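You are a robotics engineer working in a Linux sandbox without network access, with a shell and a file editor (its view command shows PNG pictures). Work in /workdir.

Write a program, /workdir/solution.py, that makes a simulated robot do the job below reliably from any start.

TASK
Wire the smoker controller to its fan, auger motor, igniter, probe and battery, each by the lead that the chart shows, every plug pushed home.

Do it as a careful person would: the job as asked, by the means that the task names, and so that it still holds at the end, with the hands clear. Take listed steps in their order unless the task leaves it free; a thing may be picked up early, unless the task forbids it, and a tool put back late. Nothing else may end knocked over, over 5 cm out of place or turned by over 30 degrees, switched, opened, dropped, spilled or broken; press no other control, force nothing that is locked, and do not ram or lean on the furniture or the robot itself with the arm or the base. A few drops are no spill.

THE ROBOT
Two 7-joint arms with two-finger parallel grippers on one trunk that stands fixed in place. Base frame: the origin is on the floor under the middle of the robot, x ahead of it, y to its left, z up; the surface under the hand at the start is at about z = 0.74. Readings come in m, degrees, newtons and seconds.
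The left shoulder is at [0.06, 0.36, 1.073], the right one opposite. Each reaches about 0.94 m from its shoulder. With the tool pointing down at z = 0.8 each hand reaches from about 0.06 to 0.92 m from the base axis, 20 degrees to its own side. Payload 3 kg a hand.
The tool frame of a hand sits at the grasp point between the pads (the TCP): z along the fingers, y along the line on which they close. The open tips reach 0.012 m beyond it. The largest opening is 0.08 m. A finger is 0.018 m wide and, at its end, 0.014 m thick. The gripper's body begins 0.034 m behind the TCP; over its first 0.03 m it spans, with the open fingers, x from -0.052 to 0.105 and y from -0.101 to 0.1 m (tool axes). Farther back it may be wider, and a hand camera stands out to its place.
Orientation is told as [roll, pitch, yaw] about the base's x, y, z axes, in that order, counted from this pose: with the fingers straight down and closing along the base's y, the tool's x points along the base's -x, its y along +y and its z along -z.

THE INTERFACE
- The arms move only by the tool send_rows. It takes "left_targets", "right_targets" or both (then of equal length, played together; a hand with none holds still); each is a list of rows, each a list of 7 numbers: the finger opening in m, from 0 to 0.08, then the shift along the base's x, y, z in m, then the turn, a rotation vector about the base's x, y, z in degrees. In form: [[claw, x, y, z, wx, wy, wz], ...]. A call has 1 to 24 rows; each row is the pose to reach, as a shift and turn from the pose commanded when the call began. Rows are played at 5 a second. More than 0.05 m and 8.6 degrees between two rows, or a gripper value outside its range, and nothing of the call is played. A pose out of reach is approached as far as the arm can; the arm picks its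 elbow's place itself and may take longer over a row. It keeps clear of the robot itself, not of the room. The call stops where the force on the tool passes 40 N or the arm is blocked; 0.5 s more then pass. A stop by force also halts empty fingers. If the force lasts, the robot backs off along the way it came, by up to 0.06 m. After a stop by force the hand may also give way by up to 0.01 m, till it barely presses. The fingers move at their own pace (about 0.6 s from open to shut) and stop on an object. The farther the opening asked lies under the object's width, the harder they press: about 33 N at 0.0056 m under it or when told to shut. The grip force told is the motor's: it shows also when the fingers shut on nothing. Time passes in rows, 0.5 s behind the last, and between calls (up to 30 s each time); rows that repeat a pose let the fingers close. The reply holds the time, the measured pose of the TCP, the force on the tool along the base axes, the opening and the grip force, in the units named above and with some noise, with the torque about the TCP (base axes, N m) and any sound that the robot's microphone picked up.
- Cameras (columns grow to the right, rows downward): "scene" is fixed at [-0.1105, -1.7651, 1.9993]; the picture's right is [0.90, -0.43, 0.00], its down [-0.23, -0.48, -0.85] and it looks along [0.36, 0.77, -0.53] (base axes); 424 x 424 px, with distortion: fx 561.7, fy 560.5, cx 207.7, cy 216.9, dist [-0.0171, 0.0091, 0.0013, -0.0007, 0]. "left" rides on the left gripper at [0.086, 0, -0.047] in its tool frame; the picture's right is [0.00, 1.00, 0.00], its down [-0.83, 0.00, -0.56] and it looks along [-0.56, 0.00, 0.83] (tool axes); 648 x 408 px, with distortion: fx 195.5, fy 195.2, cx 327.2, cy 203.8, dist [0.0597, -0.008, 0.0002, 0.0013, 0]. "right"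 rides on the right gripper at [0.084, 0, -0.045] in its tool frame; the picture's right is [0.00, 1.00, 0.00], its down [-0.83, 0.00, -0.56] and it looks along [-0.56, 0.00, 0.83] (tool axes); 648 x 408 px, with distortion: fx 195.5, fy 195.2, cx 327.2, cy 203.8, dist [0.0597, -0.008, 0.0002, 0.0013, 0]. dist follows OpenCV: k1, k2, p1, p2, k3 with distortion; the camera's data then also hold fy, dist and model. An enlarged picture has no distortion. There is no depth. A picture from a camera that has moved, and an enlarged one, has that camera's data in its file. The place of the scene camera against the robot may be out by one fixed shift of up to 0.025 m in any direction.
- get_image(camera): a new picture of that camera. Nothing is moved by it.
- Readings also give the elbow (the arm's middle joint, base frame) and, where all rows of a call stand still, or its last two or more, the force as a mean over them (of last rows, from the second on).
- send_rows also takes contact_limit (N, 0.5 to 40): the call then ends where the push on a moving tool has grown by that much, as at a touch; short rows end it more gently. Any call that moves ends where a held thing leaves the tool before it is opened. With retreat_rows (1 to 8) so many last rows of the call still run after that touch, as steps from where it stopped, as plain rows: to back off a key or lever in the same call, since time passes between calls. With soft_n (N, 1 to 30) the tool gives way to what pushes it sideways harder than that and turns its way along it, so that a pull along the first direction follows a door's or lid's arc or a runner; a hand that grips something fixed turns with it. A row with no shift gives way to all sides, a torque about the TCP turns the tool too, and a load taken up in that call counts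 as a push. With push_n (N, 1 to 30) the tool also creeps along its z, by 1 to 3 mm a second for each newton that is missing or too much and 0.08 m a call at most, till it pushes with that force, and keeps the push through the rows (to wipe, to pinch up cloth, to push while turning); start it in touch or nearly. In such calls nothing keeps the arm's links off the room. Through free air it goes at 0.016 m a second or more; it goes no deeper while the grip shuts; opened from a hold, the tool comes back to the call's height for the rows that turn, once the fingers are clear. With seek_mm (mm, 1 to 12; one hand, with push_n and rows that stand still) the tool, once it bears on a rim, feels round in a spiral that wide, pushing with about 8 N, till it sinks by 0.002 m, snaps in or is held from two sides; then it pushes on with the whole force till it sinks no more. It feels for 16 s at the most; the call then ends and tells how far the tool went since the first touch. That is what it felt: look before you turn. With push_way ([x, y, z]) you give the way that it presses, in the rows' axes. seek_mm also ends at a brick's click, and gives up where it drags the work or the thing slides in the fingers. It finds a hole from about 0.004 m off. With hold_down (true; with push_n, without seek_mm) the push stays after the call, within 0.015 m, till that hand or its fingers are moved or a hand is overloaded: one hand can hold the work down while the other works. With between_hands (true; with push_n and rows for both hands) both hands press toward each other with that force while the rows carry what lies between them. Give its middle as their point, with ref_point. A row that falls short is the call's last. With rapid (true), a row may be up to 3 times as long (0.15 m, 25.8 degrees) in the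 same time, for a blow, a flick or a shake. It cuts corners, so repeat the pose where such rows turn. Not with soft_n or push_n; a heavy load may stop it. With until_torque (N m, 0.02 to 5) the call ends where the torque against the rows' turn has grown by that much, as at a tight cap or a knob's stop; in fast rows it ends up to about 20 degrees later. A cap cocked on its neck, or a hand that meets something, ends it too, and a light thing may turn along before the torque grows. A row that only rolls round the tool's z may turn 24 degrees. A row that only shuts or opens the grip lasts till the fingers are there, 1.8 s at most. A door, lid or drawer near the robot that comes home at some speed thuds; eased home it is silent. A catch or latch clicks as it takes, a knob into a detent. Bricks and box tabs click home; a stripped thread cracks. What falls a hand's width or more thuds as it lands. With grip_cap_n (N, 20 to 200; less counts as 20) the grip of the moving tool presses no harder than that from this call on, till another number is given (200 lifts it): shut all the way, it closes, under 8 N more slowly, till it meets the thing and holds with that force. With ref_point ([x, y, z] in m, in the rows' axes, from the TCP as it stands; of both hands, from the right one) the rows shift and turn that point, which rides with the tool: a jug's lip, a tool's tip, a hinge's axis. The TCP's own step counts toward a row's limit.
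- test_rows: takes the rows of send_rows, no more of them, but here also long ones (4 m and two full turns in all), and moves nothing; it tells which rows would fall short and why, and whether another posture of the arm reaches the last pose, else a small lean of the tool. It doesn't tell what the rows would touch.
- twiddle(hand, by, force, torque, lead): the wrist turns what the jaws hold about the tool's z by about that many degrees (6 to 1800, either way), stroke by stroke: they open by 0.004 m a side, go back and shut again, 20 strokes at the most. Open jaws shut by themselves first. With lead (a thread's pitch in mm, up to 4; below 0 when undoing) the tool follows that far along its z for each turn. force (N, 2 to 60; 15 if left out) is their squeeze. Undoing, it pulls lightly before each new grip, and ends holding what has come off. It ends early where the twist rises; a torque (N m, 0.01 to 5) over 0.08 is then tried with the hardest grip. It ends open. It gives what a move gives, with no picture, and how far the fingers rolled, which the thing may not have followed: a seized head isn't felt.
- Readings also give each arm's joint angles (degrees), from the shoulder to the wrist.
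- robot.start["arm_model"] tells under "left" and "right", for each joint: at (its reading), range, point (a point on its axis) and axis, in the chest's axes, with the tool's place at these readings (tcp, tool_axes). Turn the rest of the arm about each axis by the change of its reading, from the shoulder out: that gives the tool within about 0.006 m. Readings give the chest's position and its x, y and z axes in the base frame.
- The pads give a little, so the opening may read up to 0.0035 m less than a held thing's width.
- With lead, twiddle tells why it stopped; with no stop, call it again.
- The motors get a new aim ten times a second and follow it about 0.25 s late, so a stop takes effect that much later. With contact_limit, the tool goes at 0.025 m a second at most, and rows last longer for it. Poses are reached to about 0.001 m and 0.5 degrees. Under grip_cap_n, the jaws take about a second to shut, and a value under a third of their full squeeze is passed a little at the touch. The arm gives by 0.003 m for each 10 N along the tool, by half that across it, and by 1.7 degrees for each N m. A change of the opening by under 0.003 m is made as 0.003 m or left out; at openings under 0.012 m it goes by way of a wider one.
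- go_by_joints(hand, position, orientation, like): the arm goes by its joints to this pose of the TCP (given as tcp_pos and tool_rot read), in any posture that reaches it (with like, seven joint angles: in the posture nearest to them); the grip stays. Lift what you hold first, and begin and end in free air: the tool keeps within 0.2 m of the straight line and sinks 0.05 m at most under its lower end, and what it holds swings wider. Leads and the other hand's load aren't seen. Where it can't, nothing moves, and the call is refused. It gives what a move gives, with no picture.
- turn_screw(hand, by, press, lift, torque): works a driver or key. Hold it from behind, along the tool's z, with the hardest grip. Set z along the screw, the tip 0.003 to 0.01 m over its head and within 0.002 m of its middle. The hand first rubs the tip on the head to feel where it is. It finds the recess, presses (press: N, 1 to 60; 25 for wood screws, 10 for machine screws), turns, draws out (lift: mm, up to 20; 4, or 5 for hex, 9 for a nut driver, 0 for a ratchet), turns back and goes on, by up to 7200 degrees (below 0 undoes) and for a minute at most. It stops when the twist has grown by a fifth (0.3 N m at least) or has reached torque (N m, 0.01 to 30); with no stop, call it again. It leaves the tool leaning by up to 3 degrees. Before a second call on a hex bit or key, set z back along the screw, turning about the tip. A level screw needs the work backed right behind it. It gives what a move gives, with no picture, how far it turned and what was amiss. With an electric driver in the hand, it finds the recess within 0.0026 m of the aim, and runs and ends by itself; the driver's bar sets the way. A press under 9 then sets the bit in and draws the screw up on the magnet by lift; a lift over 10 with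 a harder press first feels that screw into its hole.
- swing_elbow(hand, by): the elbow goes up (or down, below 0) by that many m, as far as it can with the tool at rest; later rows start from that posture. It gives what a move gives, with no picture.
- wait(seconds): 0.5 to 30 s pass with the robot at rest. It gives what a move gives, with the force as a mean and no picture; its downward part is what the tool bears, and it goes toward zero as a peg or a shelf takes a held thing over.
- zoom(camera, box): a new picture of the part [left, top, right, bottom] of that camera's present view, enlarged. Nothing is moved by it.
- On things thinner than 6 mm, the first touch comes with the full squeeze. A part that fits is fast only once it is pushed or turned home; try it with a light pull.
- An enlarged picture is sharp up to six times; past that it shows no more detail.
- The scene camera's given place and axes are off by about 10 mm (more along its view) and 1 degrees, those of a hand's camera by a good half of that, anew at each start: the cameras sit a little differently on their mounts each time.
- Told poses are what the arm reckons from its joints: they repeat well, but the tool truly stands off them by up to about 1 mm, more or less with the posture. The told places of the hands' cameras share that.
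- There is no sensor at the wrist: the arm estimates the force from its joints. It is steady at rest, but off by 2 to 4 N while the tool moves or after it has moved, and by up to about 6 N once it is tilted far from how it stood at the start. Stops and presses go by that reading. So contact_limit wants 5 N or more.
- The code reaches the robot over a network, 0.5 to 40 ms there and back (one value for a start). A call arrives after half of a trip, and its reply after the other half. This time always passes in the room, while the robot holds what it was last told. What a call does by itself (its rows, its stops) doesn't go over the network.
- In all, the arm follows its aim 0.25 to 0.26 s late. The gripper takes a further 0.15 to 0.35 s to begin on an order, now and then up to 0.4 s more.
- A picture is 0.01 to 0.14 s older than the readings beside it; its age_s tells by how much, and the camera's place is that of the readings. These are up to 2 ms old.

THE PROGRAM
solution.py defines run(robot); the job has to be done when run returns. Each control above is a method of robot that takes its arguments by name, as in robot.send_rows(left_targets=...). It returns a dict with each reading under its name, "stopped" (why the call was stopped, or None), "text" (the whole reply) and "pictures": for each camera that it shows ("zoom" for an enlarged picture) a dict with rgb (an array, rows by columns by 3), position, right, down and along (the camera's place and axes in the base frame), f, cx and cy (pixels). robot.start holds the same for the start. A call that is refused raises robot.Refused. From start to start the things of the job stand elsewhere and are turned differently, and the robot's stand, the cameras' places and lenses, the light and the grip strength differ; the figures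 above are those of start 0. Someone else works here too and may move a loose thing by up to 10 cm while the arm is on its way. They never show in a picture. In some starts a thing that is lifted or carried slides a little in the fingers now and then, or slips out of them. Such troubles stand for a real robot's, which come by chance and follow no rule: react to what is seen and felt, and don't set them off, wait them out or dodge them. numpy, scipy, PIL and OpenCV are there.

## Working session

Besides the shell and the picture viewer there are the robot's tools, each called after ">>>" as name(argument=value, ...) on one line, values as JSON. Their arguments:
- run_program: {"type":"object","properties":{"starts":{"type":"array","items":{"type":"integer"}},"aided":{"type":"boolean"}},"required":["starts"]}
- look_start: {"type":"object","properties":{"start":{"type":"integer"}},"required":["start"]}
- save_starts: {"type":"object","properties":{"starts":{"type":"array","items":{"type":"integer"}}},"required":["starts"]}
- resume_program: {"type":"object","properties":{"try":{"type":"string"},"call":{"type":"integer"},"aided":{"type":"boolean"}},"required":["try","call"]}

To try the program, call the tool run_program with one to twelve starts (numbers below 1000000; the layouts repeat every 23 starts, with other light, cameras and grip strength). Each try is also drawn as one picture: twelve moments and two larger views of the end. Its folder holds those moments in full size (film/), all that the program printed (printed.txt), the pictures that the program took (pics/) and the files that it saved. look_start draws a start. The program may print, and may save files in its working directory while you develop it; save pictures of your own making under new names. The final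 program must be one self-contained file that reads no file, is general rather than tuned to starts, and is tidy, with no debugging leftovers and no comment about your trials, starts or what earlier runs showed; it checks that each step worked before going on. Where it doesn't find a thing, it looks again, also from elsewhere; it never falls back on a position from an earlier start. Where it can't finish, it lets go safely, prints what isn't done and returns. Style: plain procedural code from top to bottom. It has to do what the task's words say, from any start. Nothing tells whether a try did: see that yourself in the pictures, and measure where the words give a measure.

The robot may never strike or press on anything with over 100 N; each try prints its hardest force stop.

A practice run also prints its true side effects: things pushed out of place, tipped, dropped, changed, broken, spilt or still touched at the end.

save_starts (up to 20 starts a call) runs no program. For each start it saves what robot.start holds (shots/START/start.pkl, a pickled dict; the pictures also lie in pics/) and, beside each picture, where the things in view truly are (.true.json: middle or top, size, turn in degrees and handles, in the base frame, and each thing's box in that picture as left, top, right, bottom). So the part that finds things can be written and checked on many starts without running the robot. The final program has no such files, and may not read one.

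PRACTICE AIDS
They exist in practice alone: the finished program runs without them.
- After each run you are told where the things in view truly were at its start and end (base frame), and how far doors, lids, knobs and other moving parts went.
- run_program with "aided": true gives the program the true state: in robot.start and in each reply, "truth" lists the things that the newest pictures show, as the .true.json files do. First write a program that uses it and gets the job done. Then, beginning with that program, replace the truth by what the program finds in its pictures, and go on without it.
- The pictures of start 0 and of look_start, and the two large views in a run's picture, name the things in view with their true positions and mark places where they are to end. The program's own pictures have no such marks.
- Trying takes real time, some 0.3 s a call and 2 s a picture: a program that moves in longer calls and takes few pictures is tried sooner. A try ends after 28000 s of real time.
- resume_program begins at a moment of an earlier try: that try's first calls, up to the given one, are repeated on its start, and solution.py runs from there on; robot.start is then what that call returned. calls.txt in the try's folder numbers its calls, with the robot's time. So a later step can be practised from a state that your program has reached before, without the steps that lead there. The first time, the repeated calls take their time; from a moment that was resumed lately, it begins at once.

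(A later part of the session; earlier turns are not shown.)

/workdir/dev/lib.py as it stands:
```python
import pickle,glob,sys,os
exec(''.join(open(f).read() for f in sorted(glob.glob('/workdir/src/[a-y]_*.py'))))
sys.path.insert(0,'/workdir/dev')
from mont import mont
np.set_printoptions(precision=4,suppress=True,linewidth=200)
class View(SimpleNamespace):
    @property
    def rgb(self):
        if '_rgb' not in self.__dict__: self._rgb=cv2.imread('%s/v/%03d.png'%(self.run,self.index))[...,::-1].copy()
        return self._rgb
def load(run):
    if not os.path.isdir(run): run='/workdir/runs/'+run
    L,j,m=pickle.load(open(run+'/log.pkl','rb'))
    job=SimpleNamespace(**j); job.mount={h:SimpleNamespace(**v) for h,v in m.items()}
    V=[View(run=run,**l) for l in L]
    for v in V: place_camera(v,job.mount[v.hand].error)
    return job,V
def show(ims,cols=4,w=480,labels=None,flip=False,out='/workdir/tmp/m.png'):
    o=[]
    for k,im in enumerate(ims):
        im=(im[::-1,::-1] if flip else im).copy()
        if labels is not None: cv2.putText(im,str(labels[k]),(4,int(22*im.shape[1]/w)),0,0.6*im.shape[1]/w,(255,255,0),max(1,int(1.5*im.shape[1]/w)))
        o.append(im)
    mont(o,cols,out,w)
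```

>>> run_program(starts=[217,226,227,228,229,231,232,233,234,237,243,244])

```text
start 217: the program ran to its end; ended at 741 s after 459 calls; force stops 1, the hardest at 40 N; side effects: none; picture: runs/048_start217/film.png
truly, at the start (base frame, m): orange lead middle [0.536, -0.008, 0.741]; orange plug middle [0.57, -0.123, 0.746], turned -153.0 degrees; orange plug middle [0.609, -0.103, 0.746], turned -153.0 degrees; red lead middle [0.583, 0.343, 0.742]; red plug middle [0.619, 0.458, 0.746], turned 139.0 degrees; red plug middle [0.658, 0.437, 0.746], turned 0.0 degrees; purple lead middle [0.632, -0.175, 0.742]; purple plug middle [0.571, -0.281, 0.746], turned 25.0 degrees; purple plug middle [0.613, -0.291, 0.746], turned 161.0 degrees; green lead middle [0.745, 0.381, 0.742]; green plug middle [0.717, 0.497, 0.746], turned 57.0 degrees; green plug middle [0.761, 0.5, 0.746], turned 23.0 degrees; white lead middle [0.65, -0.013, 0.742]; white plug middle [0.671, 0.105, 0.746], turned 30.0 degrees; white plug middle [0.712, 0.089, 0.746], turned 52.0 degrees
truly, at the end (base frame, m): orange lead middle [0.683, 0.315, 0.764]; orange plug middle [0.777, 0.184, 0.786], turned -88.0 degrees; orange plug middle [0.777, 0.445, 0.786], turned -96.0 degrees; red lead middle [0.669, 0.23, 0.762]; red plug middle [0.777, 0.315, 0.786], turned -89.0 degrees; red plug middle [0.777, 0.142, 0.786], turned -91.0 degrees; purple lead middle [0.666, -0.011, 0.761]; purple plug middle [0.777, -0.09, 0.786], turned -92.0 degrees; purple plug middle [0.777, 0.058, 0.786], turned -112.0 degrees; green lead middle [0.687, -0.04, 0.766]; green plug middle [0.777, 0.1, 0.786], turned 112.0 degrees; green plug middle [0.777, -0.175, 0.786],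 turned -89.0 degrees; white lead middle [0.692, -0.129, 0.77]; white plug middle [0.776, 0.016, 0.787], turned 98.0 degrees; white plug middle [0.777, -0.272, 0.786], turned 89.0 degrees; wiring chart middle [1.04, 0.053, 0.873], turned -93.0 degrees
All five leads are plugged in at both ends.

start 226: the program ran to its end; ended at 736 s after 440 calls; force stops 0; side effects: none; picture: runs/048_start226/film.png
truly, at the start (base frame, m): orange lead middle [0.675, 0.045, 0.742]; orange plug middle [0.611, -0.057, 0.746], turned 73.0 degrees; orange plug middle [0.652, -0.072, 0.747], turned 129.0 degrees; red lead middle [0.633, 0.289, 0.742]; red plug middle [0.579, 0.396, 0.746], turned 174.0 degrees; red plug middle [0.621, 0.408, 0.746], turned 32.0 degrees; purple lead middle [0.662, -0.173, 0.742]; purple plug middle [0.682, -0.291, 0.746], turned 57.0 degrees; purple plug middle [0.724, -0.277, 0.746], turned -177.0 degrees; green lead middle [0.647, 0.433, 0.742]; green plug middle [0.627, 0.555, 0.746], turned 3.0 degrees; green plug middle [0.669, 0.541, 0.746], turned -9.0 degrees; white lead middle [0.742, 0.099, 0.747]; white plug middle [0.68, 0.196, 0.747], turned 102.0 degrees; white plug middle [0.719, 0.217, 0.746], turned 30.0 degrees
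truly, at the end (base frame, m): orange lead middle [0.685, 0.364, 0.761]; orange plug middle [0.777, 0.234, 0.786], turned 90.0 degrees; orange plug middle [0.777, 0.495, 0.786], turned -137.0 degrees; red lead middle [0.668, 0.278, 0.762]; red plug middle [0.777, 0.365, 0.786], turned 99.0 degrees; red plug middle [0.777, 0.192, 0.786], turned 89.0 degrees; purple lead middle [0.667, 0.036, 0.759]; purple plug middle [0.777, -0.04, 0.786], turned 91.0 degrees; purple plug middle [0.777, 0.108, 0.786], turned 110.0 degrees; green lead middle [0.687, 0.009, 0.767]; green plug middle [0.777, 0.15, 0.786], turned -89.0 degrees; green plug middle [0.777, -0.125, 0.786], turned -72.0 degrees; white lead middle [0.688, -0.079, 0.767]; white plug middle [0.777, 0.066, 0.786], turned -85.0 degrees; white plug middle [0.777, -0.222, 0.786], turned -37.0 degrees
All five leads are plugged in at both ends.

start 227: the program ran to its end; ended at 745 s after 462 calls; force stops 2, the hardest at 50 N; side effects: none; picture: runs/048_start227/film.png
truly, at the start (base frame, m): orange lead middle [0.698, -0.089, 0.743]; orange plug middle [0.635, -0.19, 0.746], turned -17.0 degrees; orange plug middle [0.675, -0.207, 0.746], turned -22.0 degrees; red lead middle [0.536, 0.218, 0.742]; red plug middle [0.564, 0.334, 0.746], turned -24.0 degrees; red plug middle [0.604, 0.316, 0.746], turned -24.0 degrees; purple lead middle [0.655, -0.184, 0.744]; purple plug middle [0.622, -0.298, 0.746], turned 168.0 degrees; purple plug middle [0.666, -0.3, 0.746], turned 171.0 degrees; green lead middle [0.75, 0.362, 0.742]; green plug middle [0.695, 0.455, 0.746], turned -164.0 degrees; green plug middle [0.729, 0.482, 0.746], turned -159.0 degrees; white lead middle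 [0.698, 0.007, 0.744]; white plug middle [0.667, 0.114, 0.746], turned 176.0 degrees; white plug middle [0.714, 0.134, 0.746], turned -176.0 degrees
truly, at the end (base frame, m): orange lead middle [0.683, 0.315, 0.764]; orange plug middle [0.777, 0.184, 0.786], turned -89.0 degrees; orange plug middle [0.777, 0.445, 0.786], turned -95.0 degrees; red lead middle [0.668, 0.228, 0.763]; red plug middle [0.777, 0.315, 0.786], turned -90.0 degrees; red plug middle [0.777, 0.142, 0.786], turned -19.0 degrees; purple lead middle [0.667, -0.011, 0.759]; purple plug middle [0.777, -0.09, 0.785], turned -165.0 degrees; purple plug middle [0.777, 0.058, 0.786], turned -142.0 degrees; green lead middle [0.687, -0.033, 0.766]; green plug middle [0.777, 0.1, 0.786], turned 98.0 degrees; green plug middle [0.777, -0.175, 0.786], turned -82.0 degrees; white lead middle [0.69, -0.128, 0.768]; white plug middle [0.777, 0.016, 0.786], turned -88.0 degrees; white plug middle [0.777, -0.272, 0.786], turned -88.0 degrees; wiring chart middle [1.069, 0.07, 0.873], turned -96.0 degrees
All five leads are plugged in at both ends.

start 228: the program ran to its end; ended at 836 s after 513 calls; force stops 0; side effects: none; picture: runs/048_start228/film.png
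truly, at the start (base frame, m): orange lead middle [0.698, -0.197, 0.744]; orange plug middle [0.637, -0.3, 0.746], turned 157.0 degrees; orange plug middle [0.681, -0.316, 0.746], turned 162.0 degrees; red lead middle [0.558, 0.153, 0.742]; red plug middle [0.584, 0.27, 0.746], turned 129.0 degrees; red plug middle [0.624, 0.253, 0.746], turned -7.0 degrees; purple lead middle [0.7, -0.278, 0.744]; purple plug middle [0.67, -0.389, 0.746], turned -3.0 degrees; purple plug middle [0.713, -0.397, 0.746], turned -9.0 degrees; green lead middle [0.744, 0.234, 0.742]; green plug middle [0.684, 0.328, 0.746], turned 140.0 degrees; green plug middle [0.72, 0.354, 0.746], turned 98.0 degrees; white lead middle [0.737, -0.08, 0.742]; white plug middle [0.689, 0.03, 0.746], turned 111.0 degrees; white plug middle [0.732, 0.039, 0.746], turned 145.0 degrees
truly, at the end (base frame, m): orange lead middle [0.683, 0.215, 0.764]; orange plug middle [0.777, 0.084, 0.786], turned -88.0 degrees; orange plug middle [0.777, 0.345, 0.786], turned 110.0 degrees; red lead middle [0.668, 0.128, 0.764]; red plug middle [0.777, 0.215, 0.786], turned -90.0 degrees; red plug middle [0.777, 0.042, 0.786], turned -69.0 degrees; purple lead middle [0.668, -0.122, 0.759]; purple plug middle [0.777, -0.19, 0.786], turned -93.0 degrees; purple plug middle [0.777, -0.042, 0.786], turned 159.0 degrees; green lead middle [0.686, -0.134, 0.766]; green plug middle [0.777, 0.0, 0.786], turned -89.0 degrees; green plug middle [0.777, -0.275, 0.786], turned 77.0 degrees; white lead middle [0.689, -0.229, 0.77]; white plug middle [0.777, -0.084, 0.786], turned -90.0 degrees; white plug middle [0.777, -0.372, 0.786], turned -90.0 degrees; wiring chart middle [1.073, 0.044, 0.873], turned -98.0 degrees
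All five leads are plugged in at both ends.

start 229: the program ran to its end; ended at 730 s after 454 calls; force stops 0; side effects: none; picture: runs/048_start229/film.png
truly, at the start (base frame, m): orange lead middle [0.608, -0.11, 0.744]; orange plug middle [0.574, -0.226, 0.746], turned 176.0 degrees; orange plug middle [0.646, -0.229, 0.746], turned -176.0 degrees; red lead middle [0.718, 0.162, 0.742]; red plug middle [0.677, 0.275, 0.746], turned 178.0 degrees; red plug middle [0.72, 0.282, 0.746], turned 33.0 degrees; purple lead middle [0.653, -0.199, 0.742]; purple plug middle [0.65, -0.319, 0.746], turned 16.0 degrees; purple plug middle [0.693, -0.312, 0.746], turned 164.0 degrees; green lead middle [0.619, 0.238, 0.742]; green plug middle [0.592, 0.355, 0.746], turned 56.0 degrees; green plug middle [0.636, 0.357, 0.746], turned 22.0 degrees; white lead middle [0.717, -0.08, 0.742]; white plug middle [0.707, 0.039, 0.746], turned 60.0 degrees; white plug middle [0.75, 0.034, 0.746], turned 27.0 degrees
truly, at the end (base frame, m): orange lead middle [0.683, 0.265, 0.764]; orange plug middle [0.777, 0.134, 0.786], turned -78.0 degrees; orange plug middle [0.777, 0.395, 0.786], turned -120.0 degrees; red lead middle [0.672, 0.171, 0.769]; red plug middle [0.777, 0.265, 0.786], turned 90.0 degrees; red plug middle [0.777, 0.092, 0.786], turned 107.0 degrees; purple lead middle [0.666, -0.063, 0.761]; purple plug middle [0.777, -0.14, 0.786], turned -93.0 degrees; purple plug middle [0.777, 0.008, 0.786], turned -97.0 degrees; green lead middle [0.686, -0.088, 0.768]; green plug middle [0.777, 0.05, 0.786], turned -89.0 degrees; green plug middle [0.777, -0.225, 0.786], turned 65.0 degrees; white lead middle [0.689, -0.177, 0.769];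 white plug middle [0.777, -0.034, 0.786], turned 94.0 degrees; white plug middle [0.777, -0.322, 0.786], turned -85.0 degrees; wiring chart middle [1.066, 0.111, 0.873], turned -99.0 degrees
All five leads are plugged in at both ends.

start 231: the program ran to its end; ended at 823 s after 502 calls; force stops 0; side effects: none; picture: runs/048_start231/film.png
truly, at the start (base frame, m): orange lead middle [0.552, -0.032, 0.742]; orange plug middle [0.571, -0.15, 0.746], turned -166.0 degrees; orange plug middle [0.613, -0.135, 0.746], turned -167.0 degrees; red lead middle [0.618, 0.187, 0.742]; red plug middle [0.588, 0.303, 0.746], turned 173.0 degrees; red plug middle [0.632, 0.306, 0.746], turned 25.0 degrees; purple lead middle [0.708, -0.198, 0.742]; purple plug middle [0.653, -0.305, 0.746], turned 60.0 degrees; purple plug middle [0.695, -0.317, 0.746], turned 156.0 degrees; green lead middle [0.691, 0.342, 0.742]; green plug middle [0.661, 0.457, 0.746], turned 57.0 degrees; green plug middle [0.704, 0.46, 0.746], turned 24.0 degrees; white lead middle [0.692, -0.002, 0.742]; white plug middle [0.667, 0.115, 0.746], turned 54.0 degrees; white plug middle [0.711, 0.117, 0.746], turned 30.0 degrees
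truly, at the end (base frame, m): orange lead middle [0.683, 0.314, 0.76]; orange plug middle [0.777, 0.184, 0.786], turned -91.0 degrees; orange plug middle [0.776, 0.445, 0.785], turned -122.0 degrees; red lead middle [0.673, 0.231, 0.768]; red plug middle [0.777, 0.315, 0.786], turned 91.0 degrees; red plug middle [0.777, 0.142, 0.786], turned -90.0 degrees; purple lead middle [0.666, -0.014, 0.761]; purple plug middle [0.777, -0.09, 0.786], turned -92.0 degrees; purple plug middle [0.777, 0.058, 0.786], turned -96.0 degrees; green lead middle [0.703, -0.04, 0.774]; green plug middle [0.777, 0.1, 0.786], turned 90.0 degrees; green plug middle [0.777, -0.175, 0.786], turned 90.0 degrees; white lead middle [0.688, -0.122, 0.774]; white plug middle [0.776, 0.016, 0.787], turned 104.0 degrees; white plug middle [0.777, -0.272, 0.786], turned -66.0 degrees; wiring chart middle [1.096, -0.002, 0.873], turned -93.0 degrees
All five leads are plugged in at both ends.

start 232: the program ran to its end; ended at 740 s after 447 calls; force stops 0; side effects: none; picture: runs/048_start232/film.png
truly, at the start (base frame, m): orange lead middle [0.697, -0.02, 0.744]; orange plug middle [0.615, -0.11, 0.746], turned 151.0 degrees; orange plug middle [0.655, -0.129, 0.747], turned 148.0 degrees; red lead middle [0.65, 0.189, 0.742]; red plug middle [0.591, 0.291, 0.746], turned -164.0 degrees; red plug middle [0.631, 0.309, 0.746], turned 45.0 degrees; purple lead middle [0.642, -0.114, 0.746]; purple plug middle [0.662, -0.229, 0.746], turned -162.0 degrees; purple plug middle [0.704, -0.214, 0.746], turned -165.0 degrees; green lead middle [0.658, 0.366, 0.742]; green plug middle [0.634, 0.485, 0.746], turned 15.0 degrees; green plug middle [0.678, 0.483, 0.746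], turned 17.0 degrees; white lead middle [0.724, -0.003, 0.743]; white plug middle [0.697, 0.105, 0.747], turned -23.0 degrees; white plug middle [0.769, 0.12, 0.746], turned 119.0 degrees
truly, at the end (base frame, m): orange lead middle [0.683, 0.314, 0.763]; orange plug middle [0.777, 0.184, 0.786], turned -99.0 degrees; orange plug middle [0.777, 0.445, 0.786], turned 92.0 degrees; red lead middle [0.669, 0.232, 0.762]; red plug middle [0.777, 0.315, 0.786], turned 89.0 degrees; red plug middle [0.777, 0.142, 0.786], turned 80.0 degrees; purple lead middle [0.668, -0.028, 0.76]; purple plug middle [0.777, -0.09, 0.786], turned -91.0 degrees; purple plug middle [0.777, 0.058, 0.786], turned -107.0 degrees; green lead middle [0.686, -0.037, 0.766]; green plug middle [0.776, 0.1, 0.786], turned 97.0 degrees; green plug middle [0.777, -0.175, 0.786], turned 89.0 degrees; white lead middle [0.69, -0.128, 0.767]; white plug middle [0.776, 0.016, 0.787], turned -103.0 degrees; white plug middle [0.777, -0.272, 0.786], turned -86.0 degrees; wiring chart middle [1.064, 0.0, 0.873], turned -95.0 degrees
All five leads are plugged in at both ends.

start 233: the program ran to its end; ended at 978 s after 549 calls; force stops 0; side effects: none; picture: runs/048_start233/film.png
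truly, at the start (base frame, m): orange lead middle [0.673, -0.029, 0.743]; orange plug middle [0.627, -0.141, 0.746], turned 170.0 degrees; orange plug middle [0.666, -0.146, 0.746], turned 164.0 degrees; red lead middle [0.596, 0.18, 0.742]; red plug middle [0.584, 0.299, 0.746], turned 148.0 degrees; red plug middle [0.628, 0.296, 0.746], turned 63.0 degrees; purple lead middle [0.734, -0.156, 0.743]; purple plug middle [0.709, -0.235, 0.746], turned 114.0 degrees; purple plug middle [0.745, -0.26, 0.746], turned 138.0 degrees; green lead middle [0.727, 0.254, 0.742]; green plug middle [0.691, 0.368, 0.746], turned 61.0 degrees; green plug middle [0.735, 0.373, 0.746], turned 27.0 degrees; white lead middle [0.707, -0.015, 0.745]; white plug middle [0.622, 0.066, 0.747], turned -130.0 degrees; white plug middle [0.675, 0.107, 0.747], turned -138.0 degrees
truly, at the end (base frame, m): orange lead middle [0.683, 0.316, 0.768]; orange plug middle [0.777, 0.445, 0.786], turned -88.0 degrees; orange plug middle [0.777, 0.184, 0.786], turned -83.0 degrees; red lead middle [0.668, 0.226, 0.766]; red plug middle [0.776, 0.315, 0.786], turned 91.0 degrees; red plug middle [0.777, 0.142, 0.786], turned 89.0 degrees; purple lead middle [0.697, 0.023, 0.763]; purple plug middle [0.777, 0.058, 0.786], turned -89.0 degrees; purple plug middle [0.777, -0.09, 0.786], turned -37.0 degrees; green lead middle [0.687, -0.037, 0.764]; green plug middle [0.777, 0.1, 0.786], turned -89.0 degrees; green plug middle [0.777, -0.175, 0.786], turned -55.0 degrees; white lead middle [0.691, -0.126, 0.767]; white plug middle [0.777, 0.016, 0.786], turned -89.0 degrees; white plug middle [0.777, -0.272, 0.786], turned -75.0 degrees; wiring chart middle [1.065, 0.173, 0.873], turned -87.0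 degrees
All five leads are plugged in at both ends.

start 234: the program ran to its end; ended at 748 s after 455 calls; force stops 0; side effects: none; picture: runs/048_start234/film.png
truly, at the start (base frame, m): orange lead middle [0.618, -0.073, 0.742]; orange plug middle [0.592, -0.19, 0.746], turned 53.0 degrees; orange plug middle [0.636, -0.191, 0.746], turned 173.0 degrees; red lead middle [0.67, 0.194, 0.742]; red plug middle [0.609, 0.298, 0.746], turned 177.0 degrees; red plug middle [0.651, 0.313, 0.746], turned 79.0 degrees; purple lead middle [0.653, -0.234, 0.742]; purple plug middle [0.621, -0.353, 0.746], turned 34.0 degrees; purple plug middle [0.664, -0.345, 0.746], turned -175.0 degrees; green lead middle [0.72, 0.309, 0.742]; green plug middle [0.652, 0.408, 0.746], turned 76.0 degrees; green plug middle [0.693, 0.425, 0.746], turned 44.0 degrees; white lead middle [0.754, -0.018, 0.742]; white plug middle [0.709, 0.085, 0.746], turned 107.0 degrees; white plug middle [0.749, 0.105, 0.746], turned 91.0 degrees
truly, at the end (base frame, m): orange lead middle [0.683, 0.265, 0.764]; orange plug middle [0.777, 0.134, 0.786], turned -86.0 degrees; orange plug middle [0.777, 0.395, 0.786], turned 136.0 degrees; red lead middle [0.668, 0.179, 0.764]; red plug middle [0.777, 0.265, 0.786], turned -89.0 degrees; red plug middle [0.777, 0.092, 0.786], turned -90.0 degrees; purple lead middle [0.669, -0.052, 0.762]; purple plug middle [0.777, -0.14, 0.786], turned -94.0 degrees; purple plug middle [0.777, 0.008, 0.786], turned 94.0 degrees; green lead middle [0.688, -0.086, 0.77]; green plug middle [0.777, 0.05, 0.786], turned 90.0 degrees; green plug middle [0.777, -0.225, 0.786], turned -89.0 degrees; white lead middle [0.69, -0.176,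 0.768]; white plug middle [0.777, -0.034, 0.786], turned -93.0 degrees; white plug middle [0.777, -0.322, 0.786], turned -80.0 degrees; wiring chart middle [1.075, 0.117, 0.873], turned -84.0 degrees
All five leads are plugged in at both ends.

start 237: the program ran to its end; ended at 844 s after 506 calls; force stops 0; side effects: none; picture: runs/048_start237/film.png
truly, at the start (base frame, m): orange lead middle [0.713, -0.146, 0.743]; orange plug middle [0.632, -0.235, 0.746], turned -3.0 degrees; orange plug middle [0.67, -0.257, 0.747], turned -100.0 degrees; red lead middle [0.607, 0.181, 0.742]; red plug middle [0.561, 0.291, 0.746], turned -180.0 degrees; red plug middle [0.582, 0.295, 0.746], turned 76.0 degrees; purple lead middle [0.724, -0.265, 0.744]; purple plug middle [0.701, -0.382, 0.746], turned 180.0 degrees; purple plug middle [0.744, -0.384, 0.746], turned 179.0 degrees; green lead middle [0.645, 0.29, 0.742]; green plug middle [0.639, 0.409, 0.746], turned 142.0 degrees; green plug middle [0.683, 0.403, 0.746], turned 108.0 degrees; white lead middle [0.651, -0.072, 0.742]; white plug middle [0.666, 0.047, 0.746], turned 37.0 degrees; white plug middle [0.708, 0.033, 0.746], turned 3.0 degrees
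truly, at the end (base frame, m): orange lead middle [0.683, 0.264, 0.764]; orange plug middle [0.777, 0.134, 0.786], turned 94.0 degrees; orange plug middle [0.777, 0.395, 0.786], turned 92.0 degrees; red lead middle [0.67, 0.182, 0.768]; red plug middle [0.776, 0.265, 0.787], turned -101.0 degrees; red plug middle [0.777, 0.092, 0.786], turned -90.0 degrees; purple lead middle [0.667, -0.059, 0.758]; purple plug middle [0.776, -0.139, 0.785], turned -144.0 degrees; purple plug middle [0.776, 0.007, 0.785], turned -94.0 degrees; green lead middle [0.686, -0.088, 0.764]; green plug middle [0.776, 0.05, 0.785], turned -43.0 degrees; green plug middle [0.777, -0.225, 0.786], turned -89.0 degrees; white lead middle [0.692, -0.176, 0.766]; white plug middle [0.777, -0.034, 0.786], turned 94.0 degrees; white plug middle [0.777, -0.322, 0.786], turned 89.0 degrees; wiring chart middle [1.088, 0.167, 0.873], turned -94.0 degrees
All five leads are plugged in at both ends.

start 243: the program ran to its end; ended at 1531 s after 846 calls; force stops 0; side effects: none; picture: runs/048_start243/film.png
truly, at the start (base frame, m): orange lead middle [0.616, -0.054, 0.742]; orange plug middle [0.554, -0.131, 0.746], turned 64.0 degrees; orange plug middle [0.597, -0.14, 0.746], turned 163.0 degrees; red lead middle [0.617, 0.136, 0.742]; red plug middle [0.628, 0.256, 0.746], turned 137.0 degrees; red plug middle [0.67, 0.244, 0.746], turned 52.0 degrees; purple lead middle [0.641, -0.181, 0.743]; purple plug middle [0.651, -0.303, 0.746], turned -174.0 degrees; purple plug middle [0.692, -0.287, 0.746], turned -164.0 degrees; green lead middle [0.743, 0.258, 0.742]; green plug middle [0.701, 0.37, 0.746], turned 64.0 degrees; green plug middle [0.744, 0.378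, 0.746], turned 30.0 degrees; white lead middle [0.66, -0.095, 0.744]; white plug middle [0.628, 0.021, 0.747], turned -71.0 degrees; white plug middle [0.668, 0.003, 0.747], turned 173.0 degrees
truly, at the end (base frame, m): orange lead middle [0.691, 0.272, 0.757]; orange plug middle [0.777, 0.134, 0.786], turned 98.0 degrees; orange plug middle [0.777, 0.395, 0.786], turned 92.0 degrees; red lead middle [0.682, 0.197, 0.779]; red plug middle [0.777, 0.265, 0.786], turned 91.0 degrees; red plug middle [0.777, 0.092, 0.786], turned 88.0 degrees; purple lead middle [0.666, -0.06, 0.762]; purple plug middle [0.777, -0.14, 0.786], turned -93.0 degrees; purple plug middle [0.777, 0.008, 0.786], turned 110.0 degrees; green lead middle [0.686, -0.086, 0.769]; green plug middle [0.777, 0.05, 0.786], turned 90.0 degrees; green plug middle [0.777, -0.225, 0.786], turned 90.0 degrees; white lead middle [0.693, -0.184, 0.769]; white plug middle [0.777, -0.034, 0.786], turned -91.0 degrees; white plug middle [0.777, -0.322, 0.786], turned -77.0 degrees; wiring chart middle [1.072, -0.029, 0.873], turned -96.0 degrees
All five leads are plugged in at both ends.

start 244: the program ran to its end; ended at 805 s after 485 calls; force stops 0; side effects: none; picture: runs/048_start244/film.png
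truly, at the start (base frame, m): orange lead middle [0.686, -0.153, 0.742]; orange plug middle [0.596, -0.232, 0.746], turned 13.0 degrees; orange plug middle [0.631, -0.259, 0.746], turned 137.0 degrees; red lead middle [0.665, 0.132, 0.743]; red plug middle [0.598, 0.234, 0.746], turned 158.0 degrees; red plug middle [0.63, 0.24, 0.747], turned -8.0 degrees; purple lead middle [0.664, -0.266, 0.744]; purple plug middle [0.609, -0.375, 0.746], turned -5.0 degrees; purple plug middle [0.652, -0.381, 0.746], turned 161.0 degrees; green lead middle [0.704, 0.249, 0.744]; green plug middle [0.711, 0.367, 0.746], turned -13.0 degrees; green plug middle [0.754, 0.358, 0.746], turned -16.0 degrees; white lead middle [0.743, -0.12, 0.747]; white plug middle [0.68, -0.028, 0.746], turned 44.0 degrees; white plug middle [0.715, -0.002, 0.746], turned 38.0 degrees
truly, at the end (base frame, m): orange lead middle [0.684, 0.161, 0.768]; orange plug middle [0.777, 0.295, 0.786], turned 76.0 degrees; orange plug middle [0.777, 0.034, 0.786], turned 89.0 degrees; red lead middle [0.668, 0.078, 0.763]; red plug middle [0.777, 0.165, 0.786], turned -89.0 degrees; red plug middle [0.777, -0.008, 0.786], turned -54.0 degrees; purple lead middle [0.668, -0.152, 0.76]; purple plug middle [0.777, -0.24, 0.786], turned -93.0 degrees; purple plug middle [0.777, -0.092, 0.786], turned -93.0 degrees; green lead middle [0.687, -0.187, 0.771]; green plug middle [0.777, -0.325, 0.786], turned 138.0 degrees; green plug middle [0.777, -0.05, 0.786], turned 90.0 degrees; white lead middle [0.687, -0.275, 0.771]; white plug middle [0.777, -0.134, 0.786], turned -96.0 degrees; white plug middle [0.777, -0.422, 0.786], turned 143.0 degrees; wiring chart middle [1.035, 0.001, 0.873], turned -90.0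 degrees
All five leads are plugged in at both ends.
```

```bash
cd /workdir; for r in runs/048_*; do n=$(basename $r); [ $n = 048_start243 ] && continue; echo "== $n"; python3 dev/brief.py $n | grep -E '!!|HOOKED|AGAIN|UNPL|None|DRAW|SPREAD' | cut -c1-260; done; echo; python3 dev/brief.py 048_start243 0 36 | cut -c1-170
```

```text
== 048_start217
0 #41 o: | draw o L s=0.19 c0.50 !!#46 40N DRAW orange True #41
== 048_start226
== 048_start227
0 #41 o: | draw r L s=0.19 c0.47 DRAW red True #41
17 #393 g: d0.00 | wire g R body c0.00 ->2 v132 p15(0.4) p23(2.5) p27(3.8) R23(3.6 0.4 -1.6) !!#410 47N R23(10.2 0.1 3.6)! !!#411 50N R23(11.8 0.6 4.0)
== 048_start228
3 #103 o: | make g R s=0.22 c1.04 !!#107 stopped in row 7 (right hand): the force on the tool changed by as much as was asked; the  move failed touch_down {'right': array([ 2., 0., 7., -0., 0., -0.])} -> None
== 048_start229
16 #376 w: dinf SPREAD white #376
== 048_start231
10 #249 p: RAKE green False #249 | make g R s=0.19 c1.35 H21 w=0.0000 z=14.2 -> None
15 #347 g: d2.14 | adva g R s=0.23 c0.48 H24 w=0.0000 z=17.1 -> None
19 #423 w: dinf | adva w L s=0.21 c2.22 w=0.0017 z=-0.5 -> None
== 048_start232
14 #338 g: dinf SPREAD green #338
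== 048_start233
12 #289 p: | make w L s=0.04 c4.31 HOOKED l #305 v103 HOOKED l #316 v104 HOOKED l #327 v105
== 048_start234
0 #41 o: | make r R s=0.22 c0.90 w=0.0000 z=5.1 -> None
== 048_start237
18 #428 w: dinf SPREAD white #428
== 048_start244
5 #143 o: d0.07 SPREAD orange #143


0 #41 o: | make w R s=0.23 c0.65
1 #61 o: | make r L s=0.23 c1.23
2 #81 o: | make g L s=0.22 c2.97
3 #101 o: | make g L s=0.22 c1.99
4 #122 o: d12.83 | adva o L s=0.23 c0.71 Ul
5 #145 o: | make r R s=0.22 c0.34 H9 w=0.0028 z=2.3
6 #165 o: d0.23 | wire o L body c0.23 ->0 v67 p15(0.6)! R23(2.0)
7 #186 o: d0.35 | wire o L body c0.35 ->5 v73 p15(-0.1)! R23(0.9)
8 #207 r: dinf | adva r R s=0.22 c1.00 w=0.0000 z=0.2 -> None
9 #219 r: dinf | adva r L s=0.20 c1.55 w=0.0000 z=0.4 -> None
10 #231 r: dinf | adva r R s=0.22 c1.31 w=0.0000 z=0.3 -> None
11 #243 r: dinf | adva r R s=0.22 c1.88 w=0.0000 z=0.5 -> None
12 #255 r: dinf | adva r R s=0.22 c2.58 w=0.0000 z=0.3 -> None
13 #267 r: dinf | adva r L s=0.10 c3.42
14 #288 r: RAKE red False #288 d3.42 | wire r L body c3.42 ->1 v110 p15(-0.5) p23(2.7)! R24(3.0)
15 #310 r: d0.82 | wire r L body c0.82 ->6 v116 S23(-11.1 0.1 4.3) 17s S23(11.1 0.8 -3.3) 13s p23(11.2 0.8 -3.3) p27(11.2 0.8 -3.3) R23(10.2 0.6 -5.6) R23(12.2 0.6 -2.2) 
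16 #347 r: d0.30 | wire r L body c0.30 ->6 v122 p15(-4.6) S23(-1.0 0.0 4.5) 12s p23(-0.8 0.0 4.7) p27(-0.7 0.0 4.7) R23(-0.4 -0.1 3.7) R23(8.3 0.1 14.6) S23(11.6 4.5 1.7)
17 #389 r: d0.89 | wire r L body c0.89 ->6 v128 p15(-4.2) p23(-4.1) p27(-4.0) R23(-3.9) R23(3.6 -0.1 9.4) S23(2.7 -1.4 8.3) 14s p23(3.1 -1.5 8.4) p27(3.4 -1.5 8.6) R23(8.
18 #435 r: d1.79
19 #440 r: d1.79 UNPLUG 1 #440 w=0.0118 z=40.3 !!#445 ['heard: pop'] CHECK [0, 5] t823
20 #460 r: d3.59 | adva r L s=0.16 c1.89 H6
21 #480 r: d1.64 | adva r L s=0.23 c0.93 H30 w=0.0028 z=23.2
22 #500 r: d2.76 | adva r L s=0.19 c1.02 H21 w=0.0028 z=14.0
23 #520 r: d1.65 | wire r L body c1.65 ->6 v164 p15(-2.4) p23(-2.4) p27(-2.3) R23(-3.4 0.4 -2.0) R23(4.2 -0.2 9.1) S23(5.2 -1.2 10.3) 15s p23(6.5 -1.5 11.2) p27(7.3 -1.5 
24 #566 r: RAKE red False #566 d4.54 SPREAD red #566
25 #578 r: d9.53 | adva r L s=0.14 c4.22 HNone -> None
26 #587 r: dinf | adva r L s=0.22 c5.91 !!#588 ['heard: thud'] HNone -> None
27 #596 r: d1.15 SPREAD red #596
28 #608 r: d2.62 | wire r L body c2.62 ->6 v188 p15(-2.6) p23(2.1)! R24(2.6)
29 #630 r: d0.00 | wire r L body c0.00 ->1 v194 p15(0.3) p23(4.7)! R25(5.1)
30 #652 p: d3.43 | adva p R s=0.23 c0.31
31 #672 p: d0.07 | wire p R body c0.07 ->3 v206 p15(0.3) p23(3.4)! R23(3.7)
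32 #694 p: d0.07 | wire p R body c0.07 ->7 v212 p15(-3.0) p23(1.5)! R23(2.0)
33 #716 g: d11.11 | adva g L s=0.23 c1.81
34 #736 g: d0.81 | wire g L body c0.81 ->2 v224 p15(0.9)! R23(1.7)
35 #757 g: d0.10 | wire g R body c0.10 ->8 v230 p15(-3.2) p23(-1.6) p27(-1.1) R23(-0.7 0.2 -2.6) R23(5.3 0.6 2.1)! R23(5.8) move failed rise {'right': array([ 2., -1., 4.
36 #782 w: d2.03 | adva w R s=0.22 c0.69
```

```bash
cd /workdir; python3 dev/seq.py 048_start243 4 29 2.4 0.62 -0.2; cp tmp/m.png tmp/m1.png; python3 dev/seq.py 048_start233 10 15 2.0 0.5 -0.58; python3 dev/brief.py 048_start243 15 17; python3 dev/brief.py 048_start243 23 23;  python3 dev/brief.py 048_start233 10 15 | cut -c1-150
```

```text
39 surveys
23 surveys

15 #310 r: d0.82 | wire r L body c0.82 ->6 v116 S23(-11.1 0.1 4.3) 17s S23(11.1 0.8 -3.3) 13s p23(11.2 0.8 -3.3) p27(11.2 0.8 -3.3) R23(10.2 0.6 -5.6) R23(12.2 0.6 -2.2) !!#340 stopped in row 4 (left hand): the force on the tool changed by as much as was asked; the c move failed touch_down {'left': array([ 5., -2., 20., -0., 0., -0.])}
16 #347 r: d0.30 | wire r L body c0.30 ->6 v122 p15(-4.6) S23(-1.0 0.0 4.5) 12s p23(-0.8 0.0 4.7) p27(-0.7 0.0 4.7) R23(-0.4 -0.1 3.7) R23(8.3 0.1 14.6) S23(11.6 4.5 1.7) 14s p23(11.7 4.8 1.9) p27(11.7 4.7 1.9) R23(10.4 4.6 0.7) R23(12.6 4.7 4.3) !!#382 stopped in row 5 (left hand): the force on the tool changed by as much as was asked; the c move failed touch_down {'left': array([ 1., 0., 11., 0., 0., -0.])}
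17 #389 r: d0.89 | wire r L body c0.89 ->6 v128 p15(-4.2) p23(-4.1) p27(-4.0) R23(-3.9) R23(3.6 -0.1 9.4) S23(2.7 -1.4 8.3) 14s p23(3.1 -1.5 8.4) p27(3.4 -1.5 8.6) R23(8.6 -1.3 14.4) R23(12.4 -1.5 19.1) S23(11.2) 19s p23(11.3) p27(11.3) R23(10.1) R23(12.2 -1.2 2.9) !!#428 stopped in row 5 (left hand): the force on the tool changed by as much as was asked; the c move failed touch_down {'left': array([ 1., -1., 11., -0., 0., 0.])}

23 #520 r: d1.65 | wire r L body c1.65 ->6 v164 p15(-2.4) p23(-2.4) p27(-2.3) R23(-3.4 0.4 -2.0) R23(4.2 -0.2 9.1) S23(5.2 -1.2 10.3) 15s p23(6.5 -1.5 11.2) p27(7.3 -1.5 11.6) R23(10.4 -1.3 15.9) R23(12.6 -1.4 19.5) S23(11.1) 19s p23(11.2) p27(11.2) R23(10.1 0.8 -1.7) R23(12.0 0.9 2.1) !!#559 stopped in row 5 (left hand): the force on the tool changed by as much as was asked; the c move failed touch_down {'left': array([ 1., -0., 11., -0., 0., -0.])}

10 #247 r: d0.00 | wire r L body c0.00 ->1 v91 p15(-1.6) p23(2.7)! R23(3.1)
11 #269 p: | make w R s=0.21 c3.94
12 #289 p: | make w L s=0.04 c4.31 HOOKED l #305 v103 HOOKED l #316 v104 HOOKED l #327 v105
13 #333 p: dinf | adva p R s=0.21 c0.59 w=0.0020 z=0.1
14 #353 p: d0.00 | wire p R body c0.00 ->7 v117 p15(-4.7) S23(0.8 1.2 1.9)! R23(1.1 1.2 2.1)
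15 #379 p: d0.00 | wire p R body c0.00 ->3 v123 p15(0.3)! R23(0.8)
```

View /workdir/tmp/m1.png

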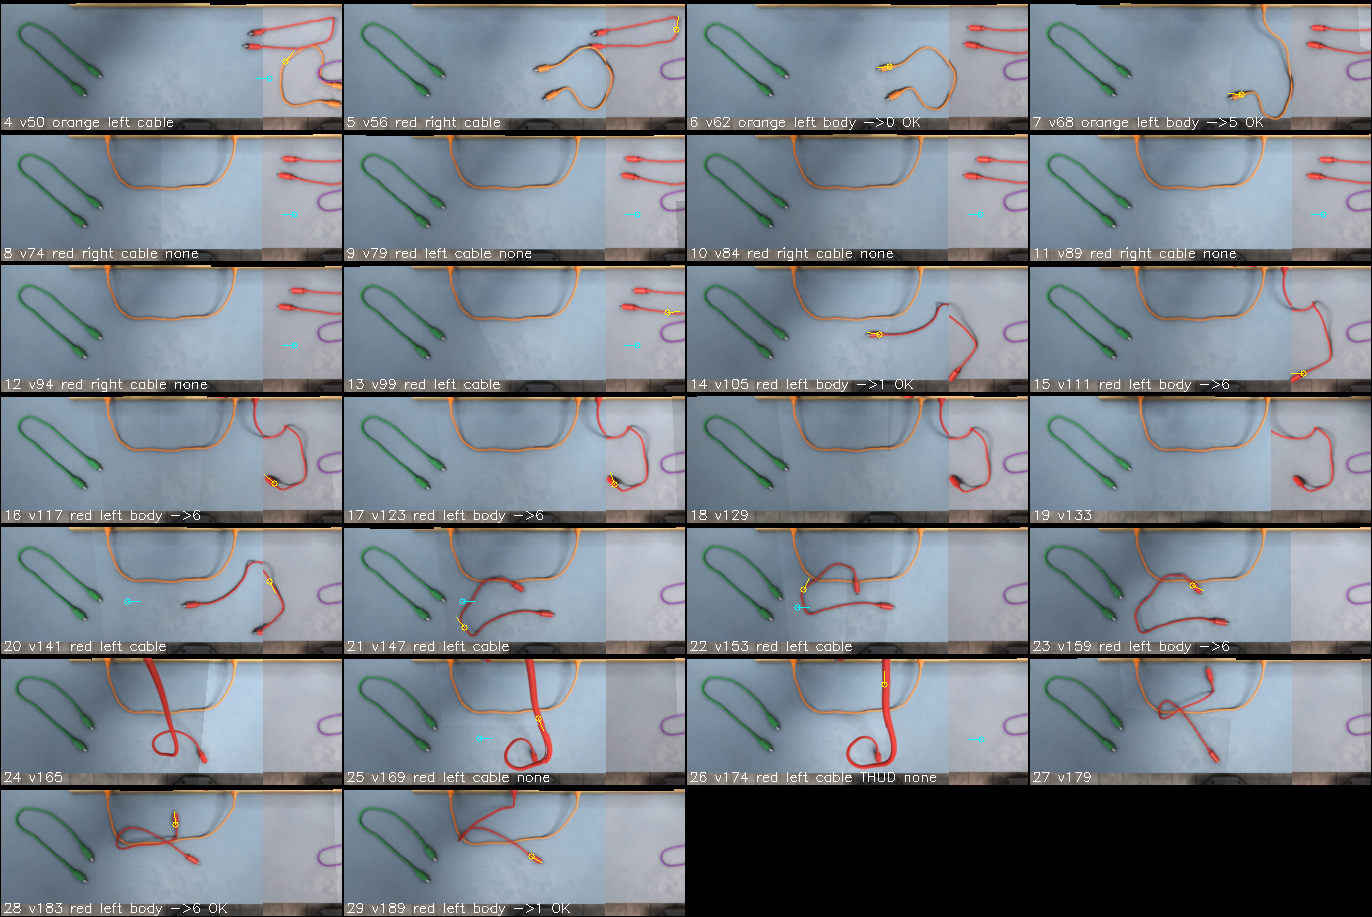

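View /workdir/tmp/m.png

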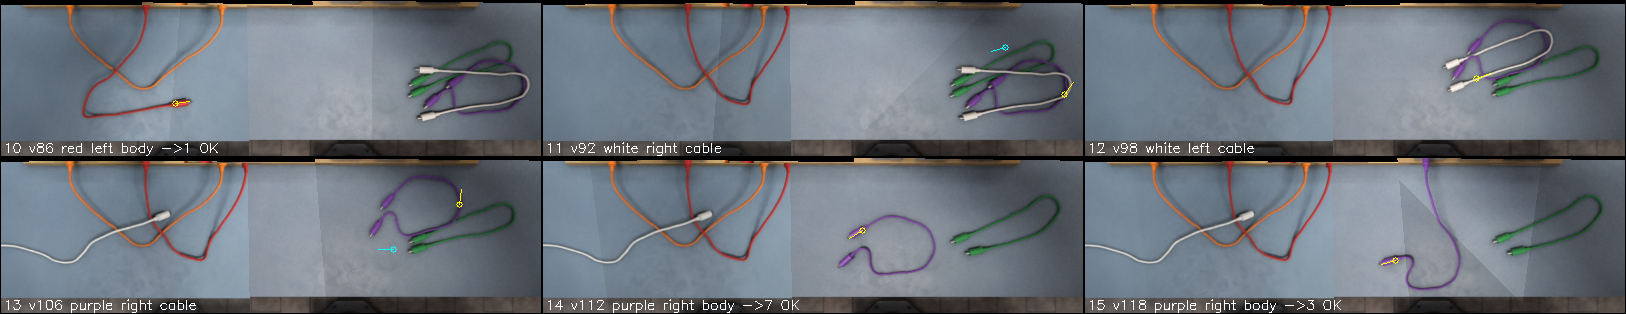

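```bash
cd /workdir; grep -A2 'take advance red' runs/048_start243/trace.txt | grep -v place | head -12 | cut -c1-150; cat tmp/s1.py; python3 tmp/s1.py 048_start243 "[78,83,88,93,98,76]" 3 520
```

```text
 take advance red right cable s=0.22 o=0.020 (0.070 -0.252 h-12) cost 1.00 #207 v78
   shut w=0.0000 z=0.2 F [-1.2 -0.4  3.7] open 0.020 q [-7, 50, 22, 101, -74, 29, 95]
--
 take advance red left cable s=0.20 o=0.020 (0.091 -0.243 h-45) cost 1.55 #219 v83
   shut w=0.0000 z=0.4 F [ 2.9 -0.8  4.1] open 0.020 q [30, 80, 22, 46, -25, 33, -2]
--
 take advance red right cable s=0.22 o=0.020 (0.082 -0.267 h-28) cost 1.31 #231 v88
   shut w=0.0000 z=0.3 F [-1.9 -1.   5. ] open 0.020 q [-4, 47, 20, 103, -70, 34, 108]
--
 take advance red right cable s=0.22 o=0.020 (0.090 -0.263 h-32) cost 1.88 #243 v93
   shut w=0.0000 z=0.5 F [-3.1 -1.5  4.8] open 0.020 q [-3, 47, 18, 103, -69, 33, 107]
--
exec(open('/workdir/dev/lib.py').read())
job,V=load(sys.argv[1]); idx=eval(sys.argv[2])
cols=int(sys.argv[3]) if len(sys.argv)>3 else 4
w=int(sys.argv[4]) if len(sys.argv)>4 else 400
show([V[i].rgb for i in idx],cols,w,['%d %s'%(i,V[i].tag[:8]) for i in idx],flip=len(sys.argv)>5)
```

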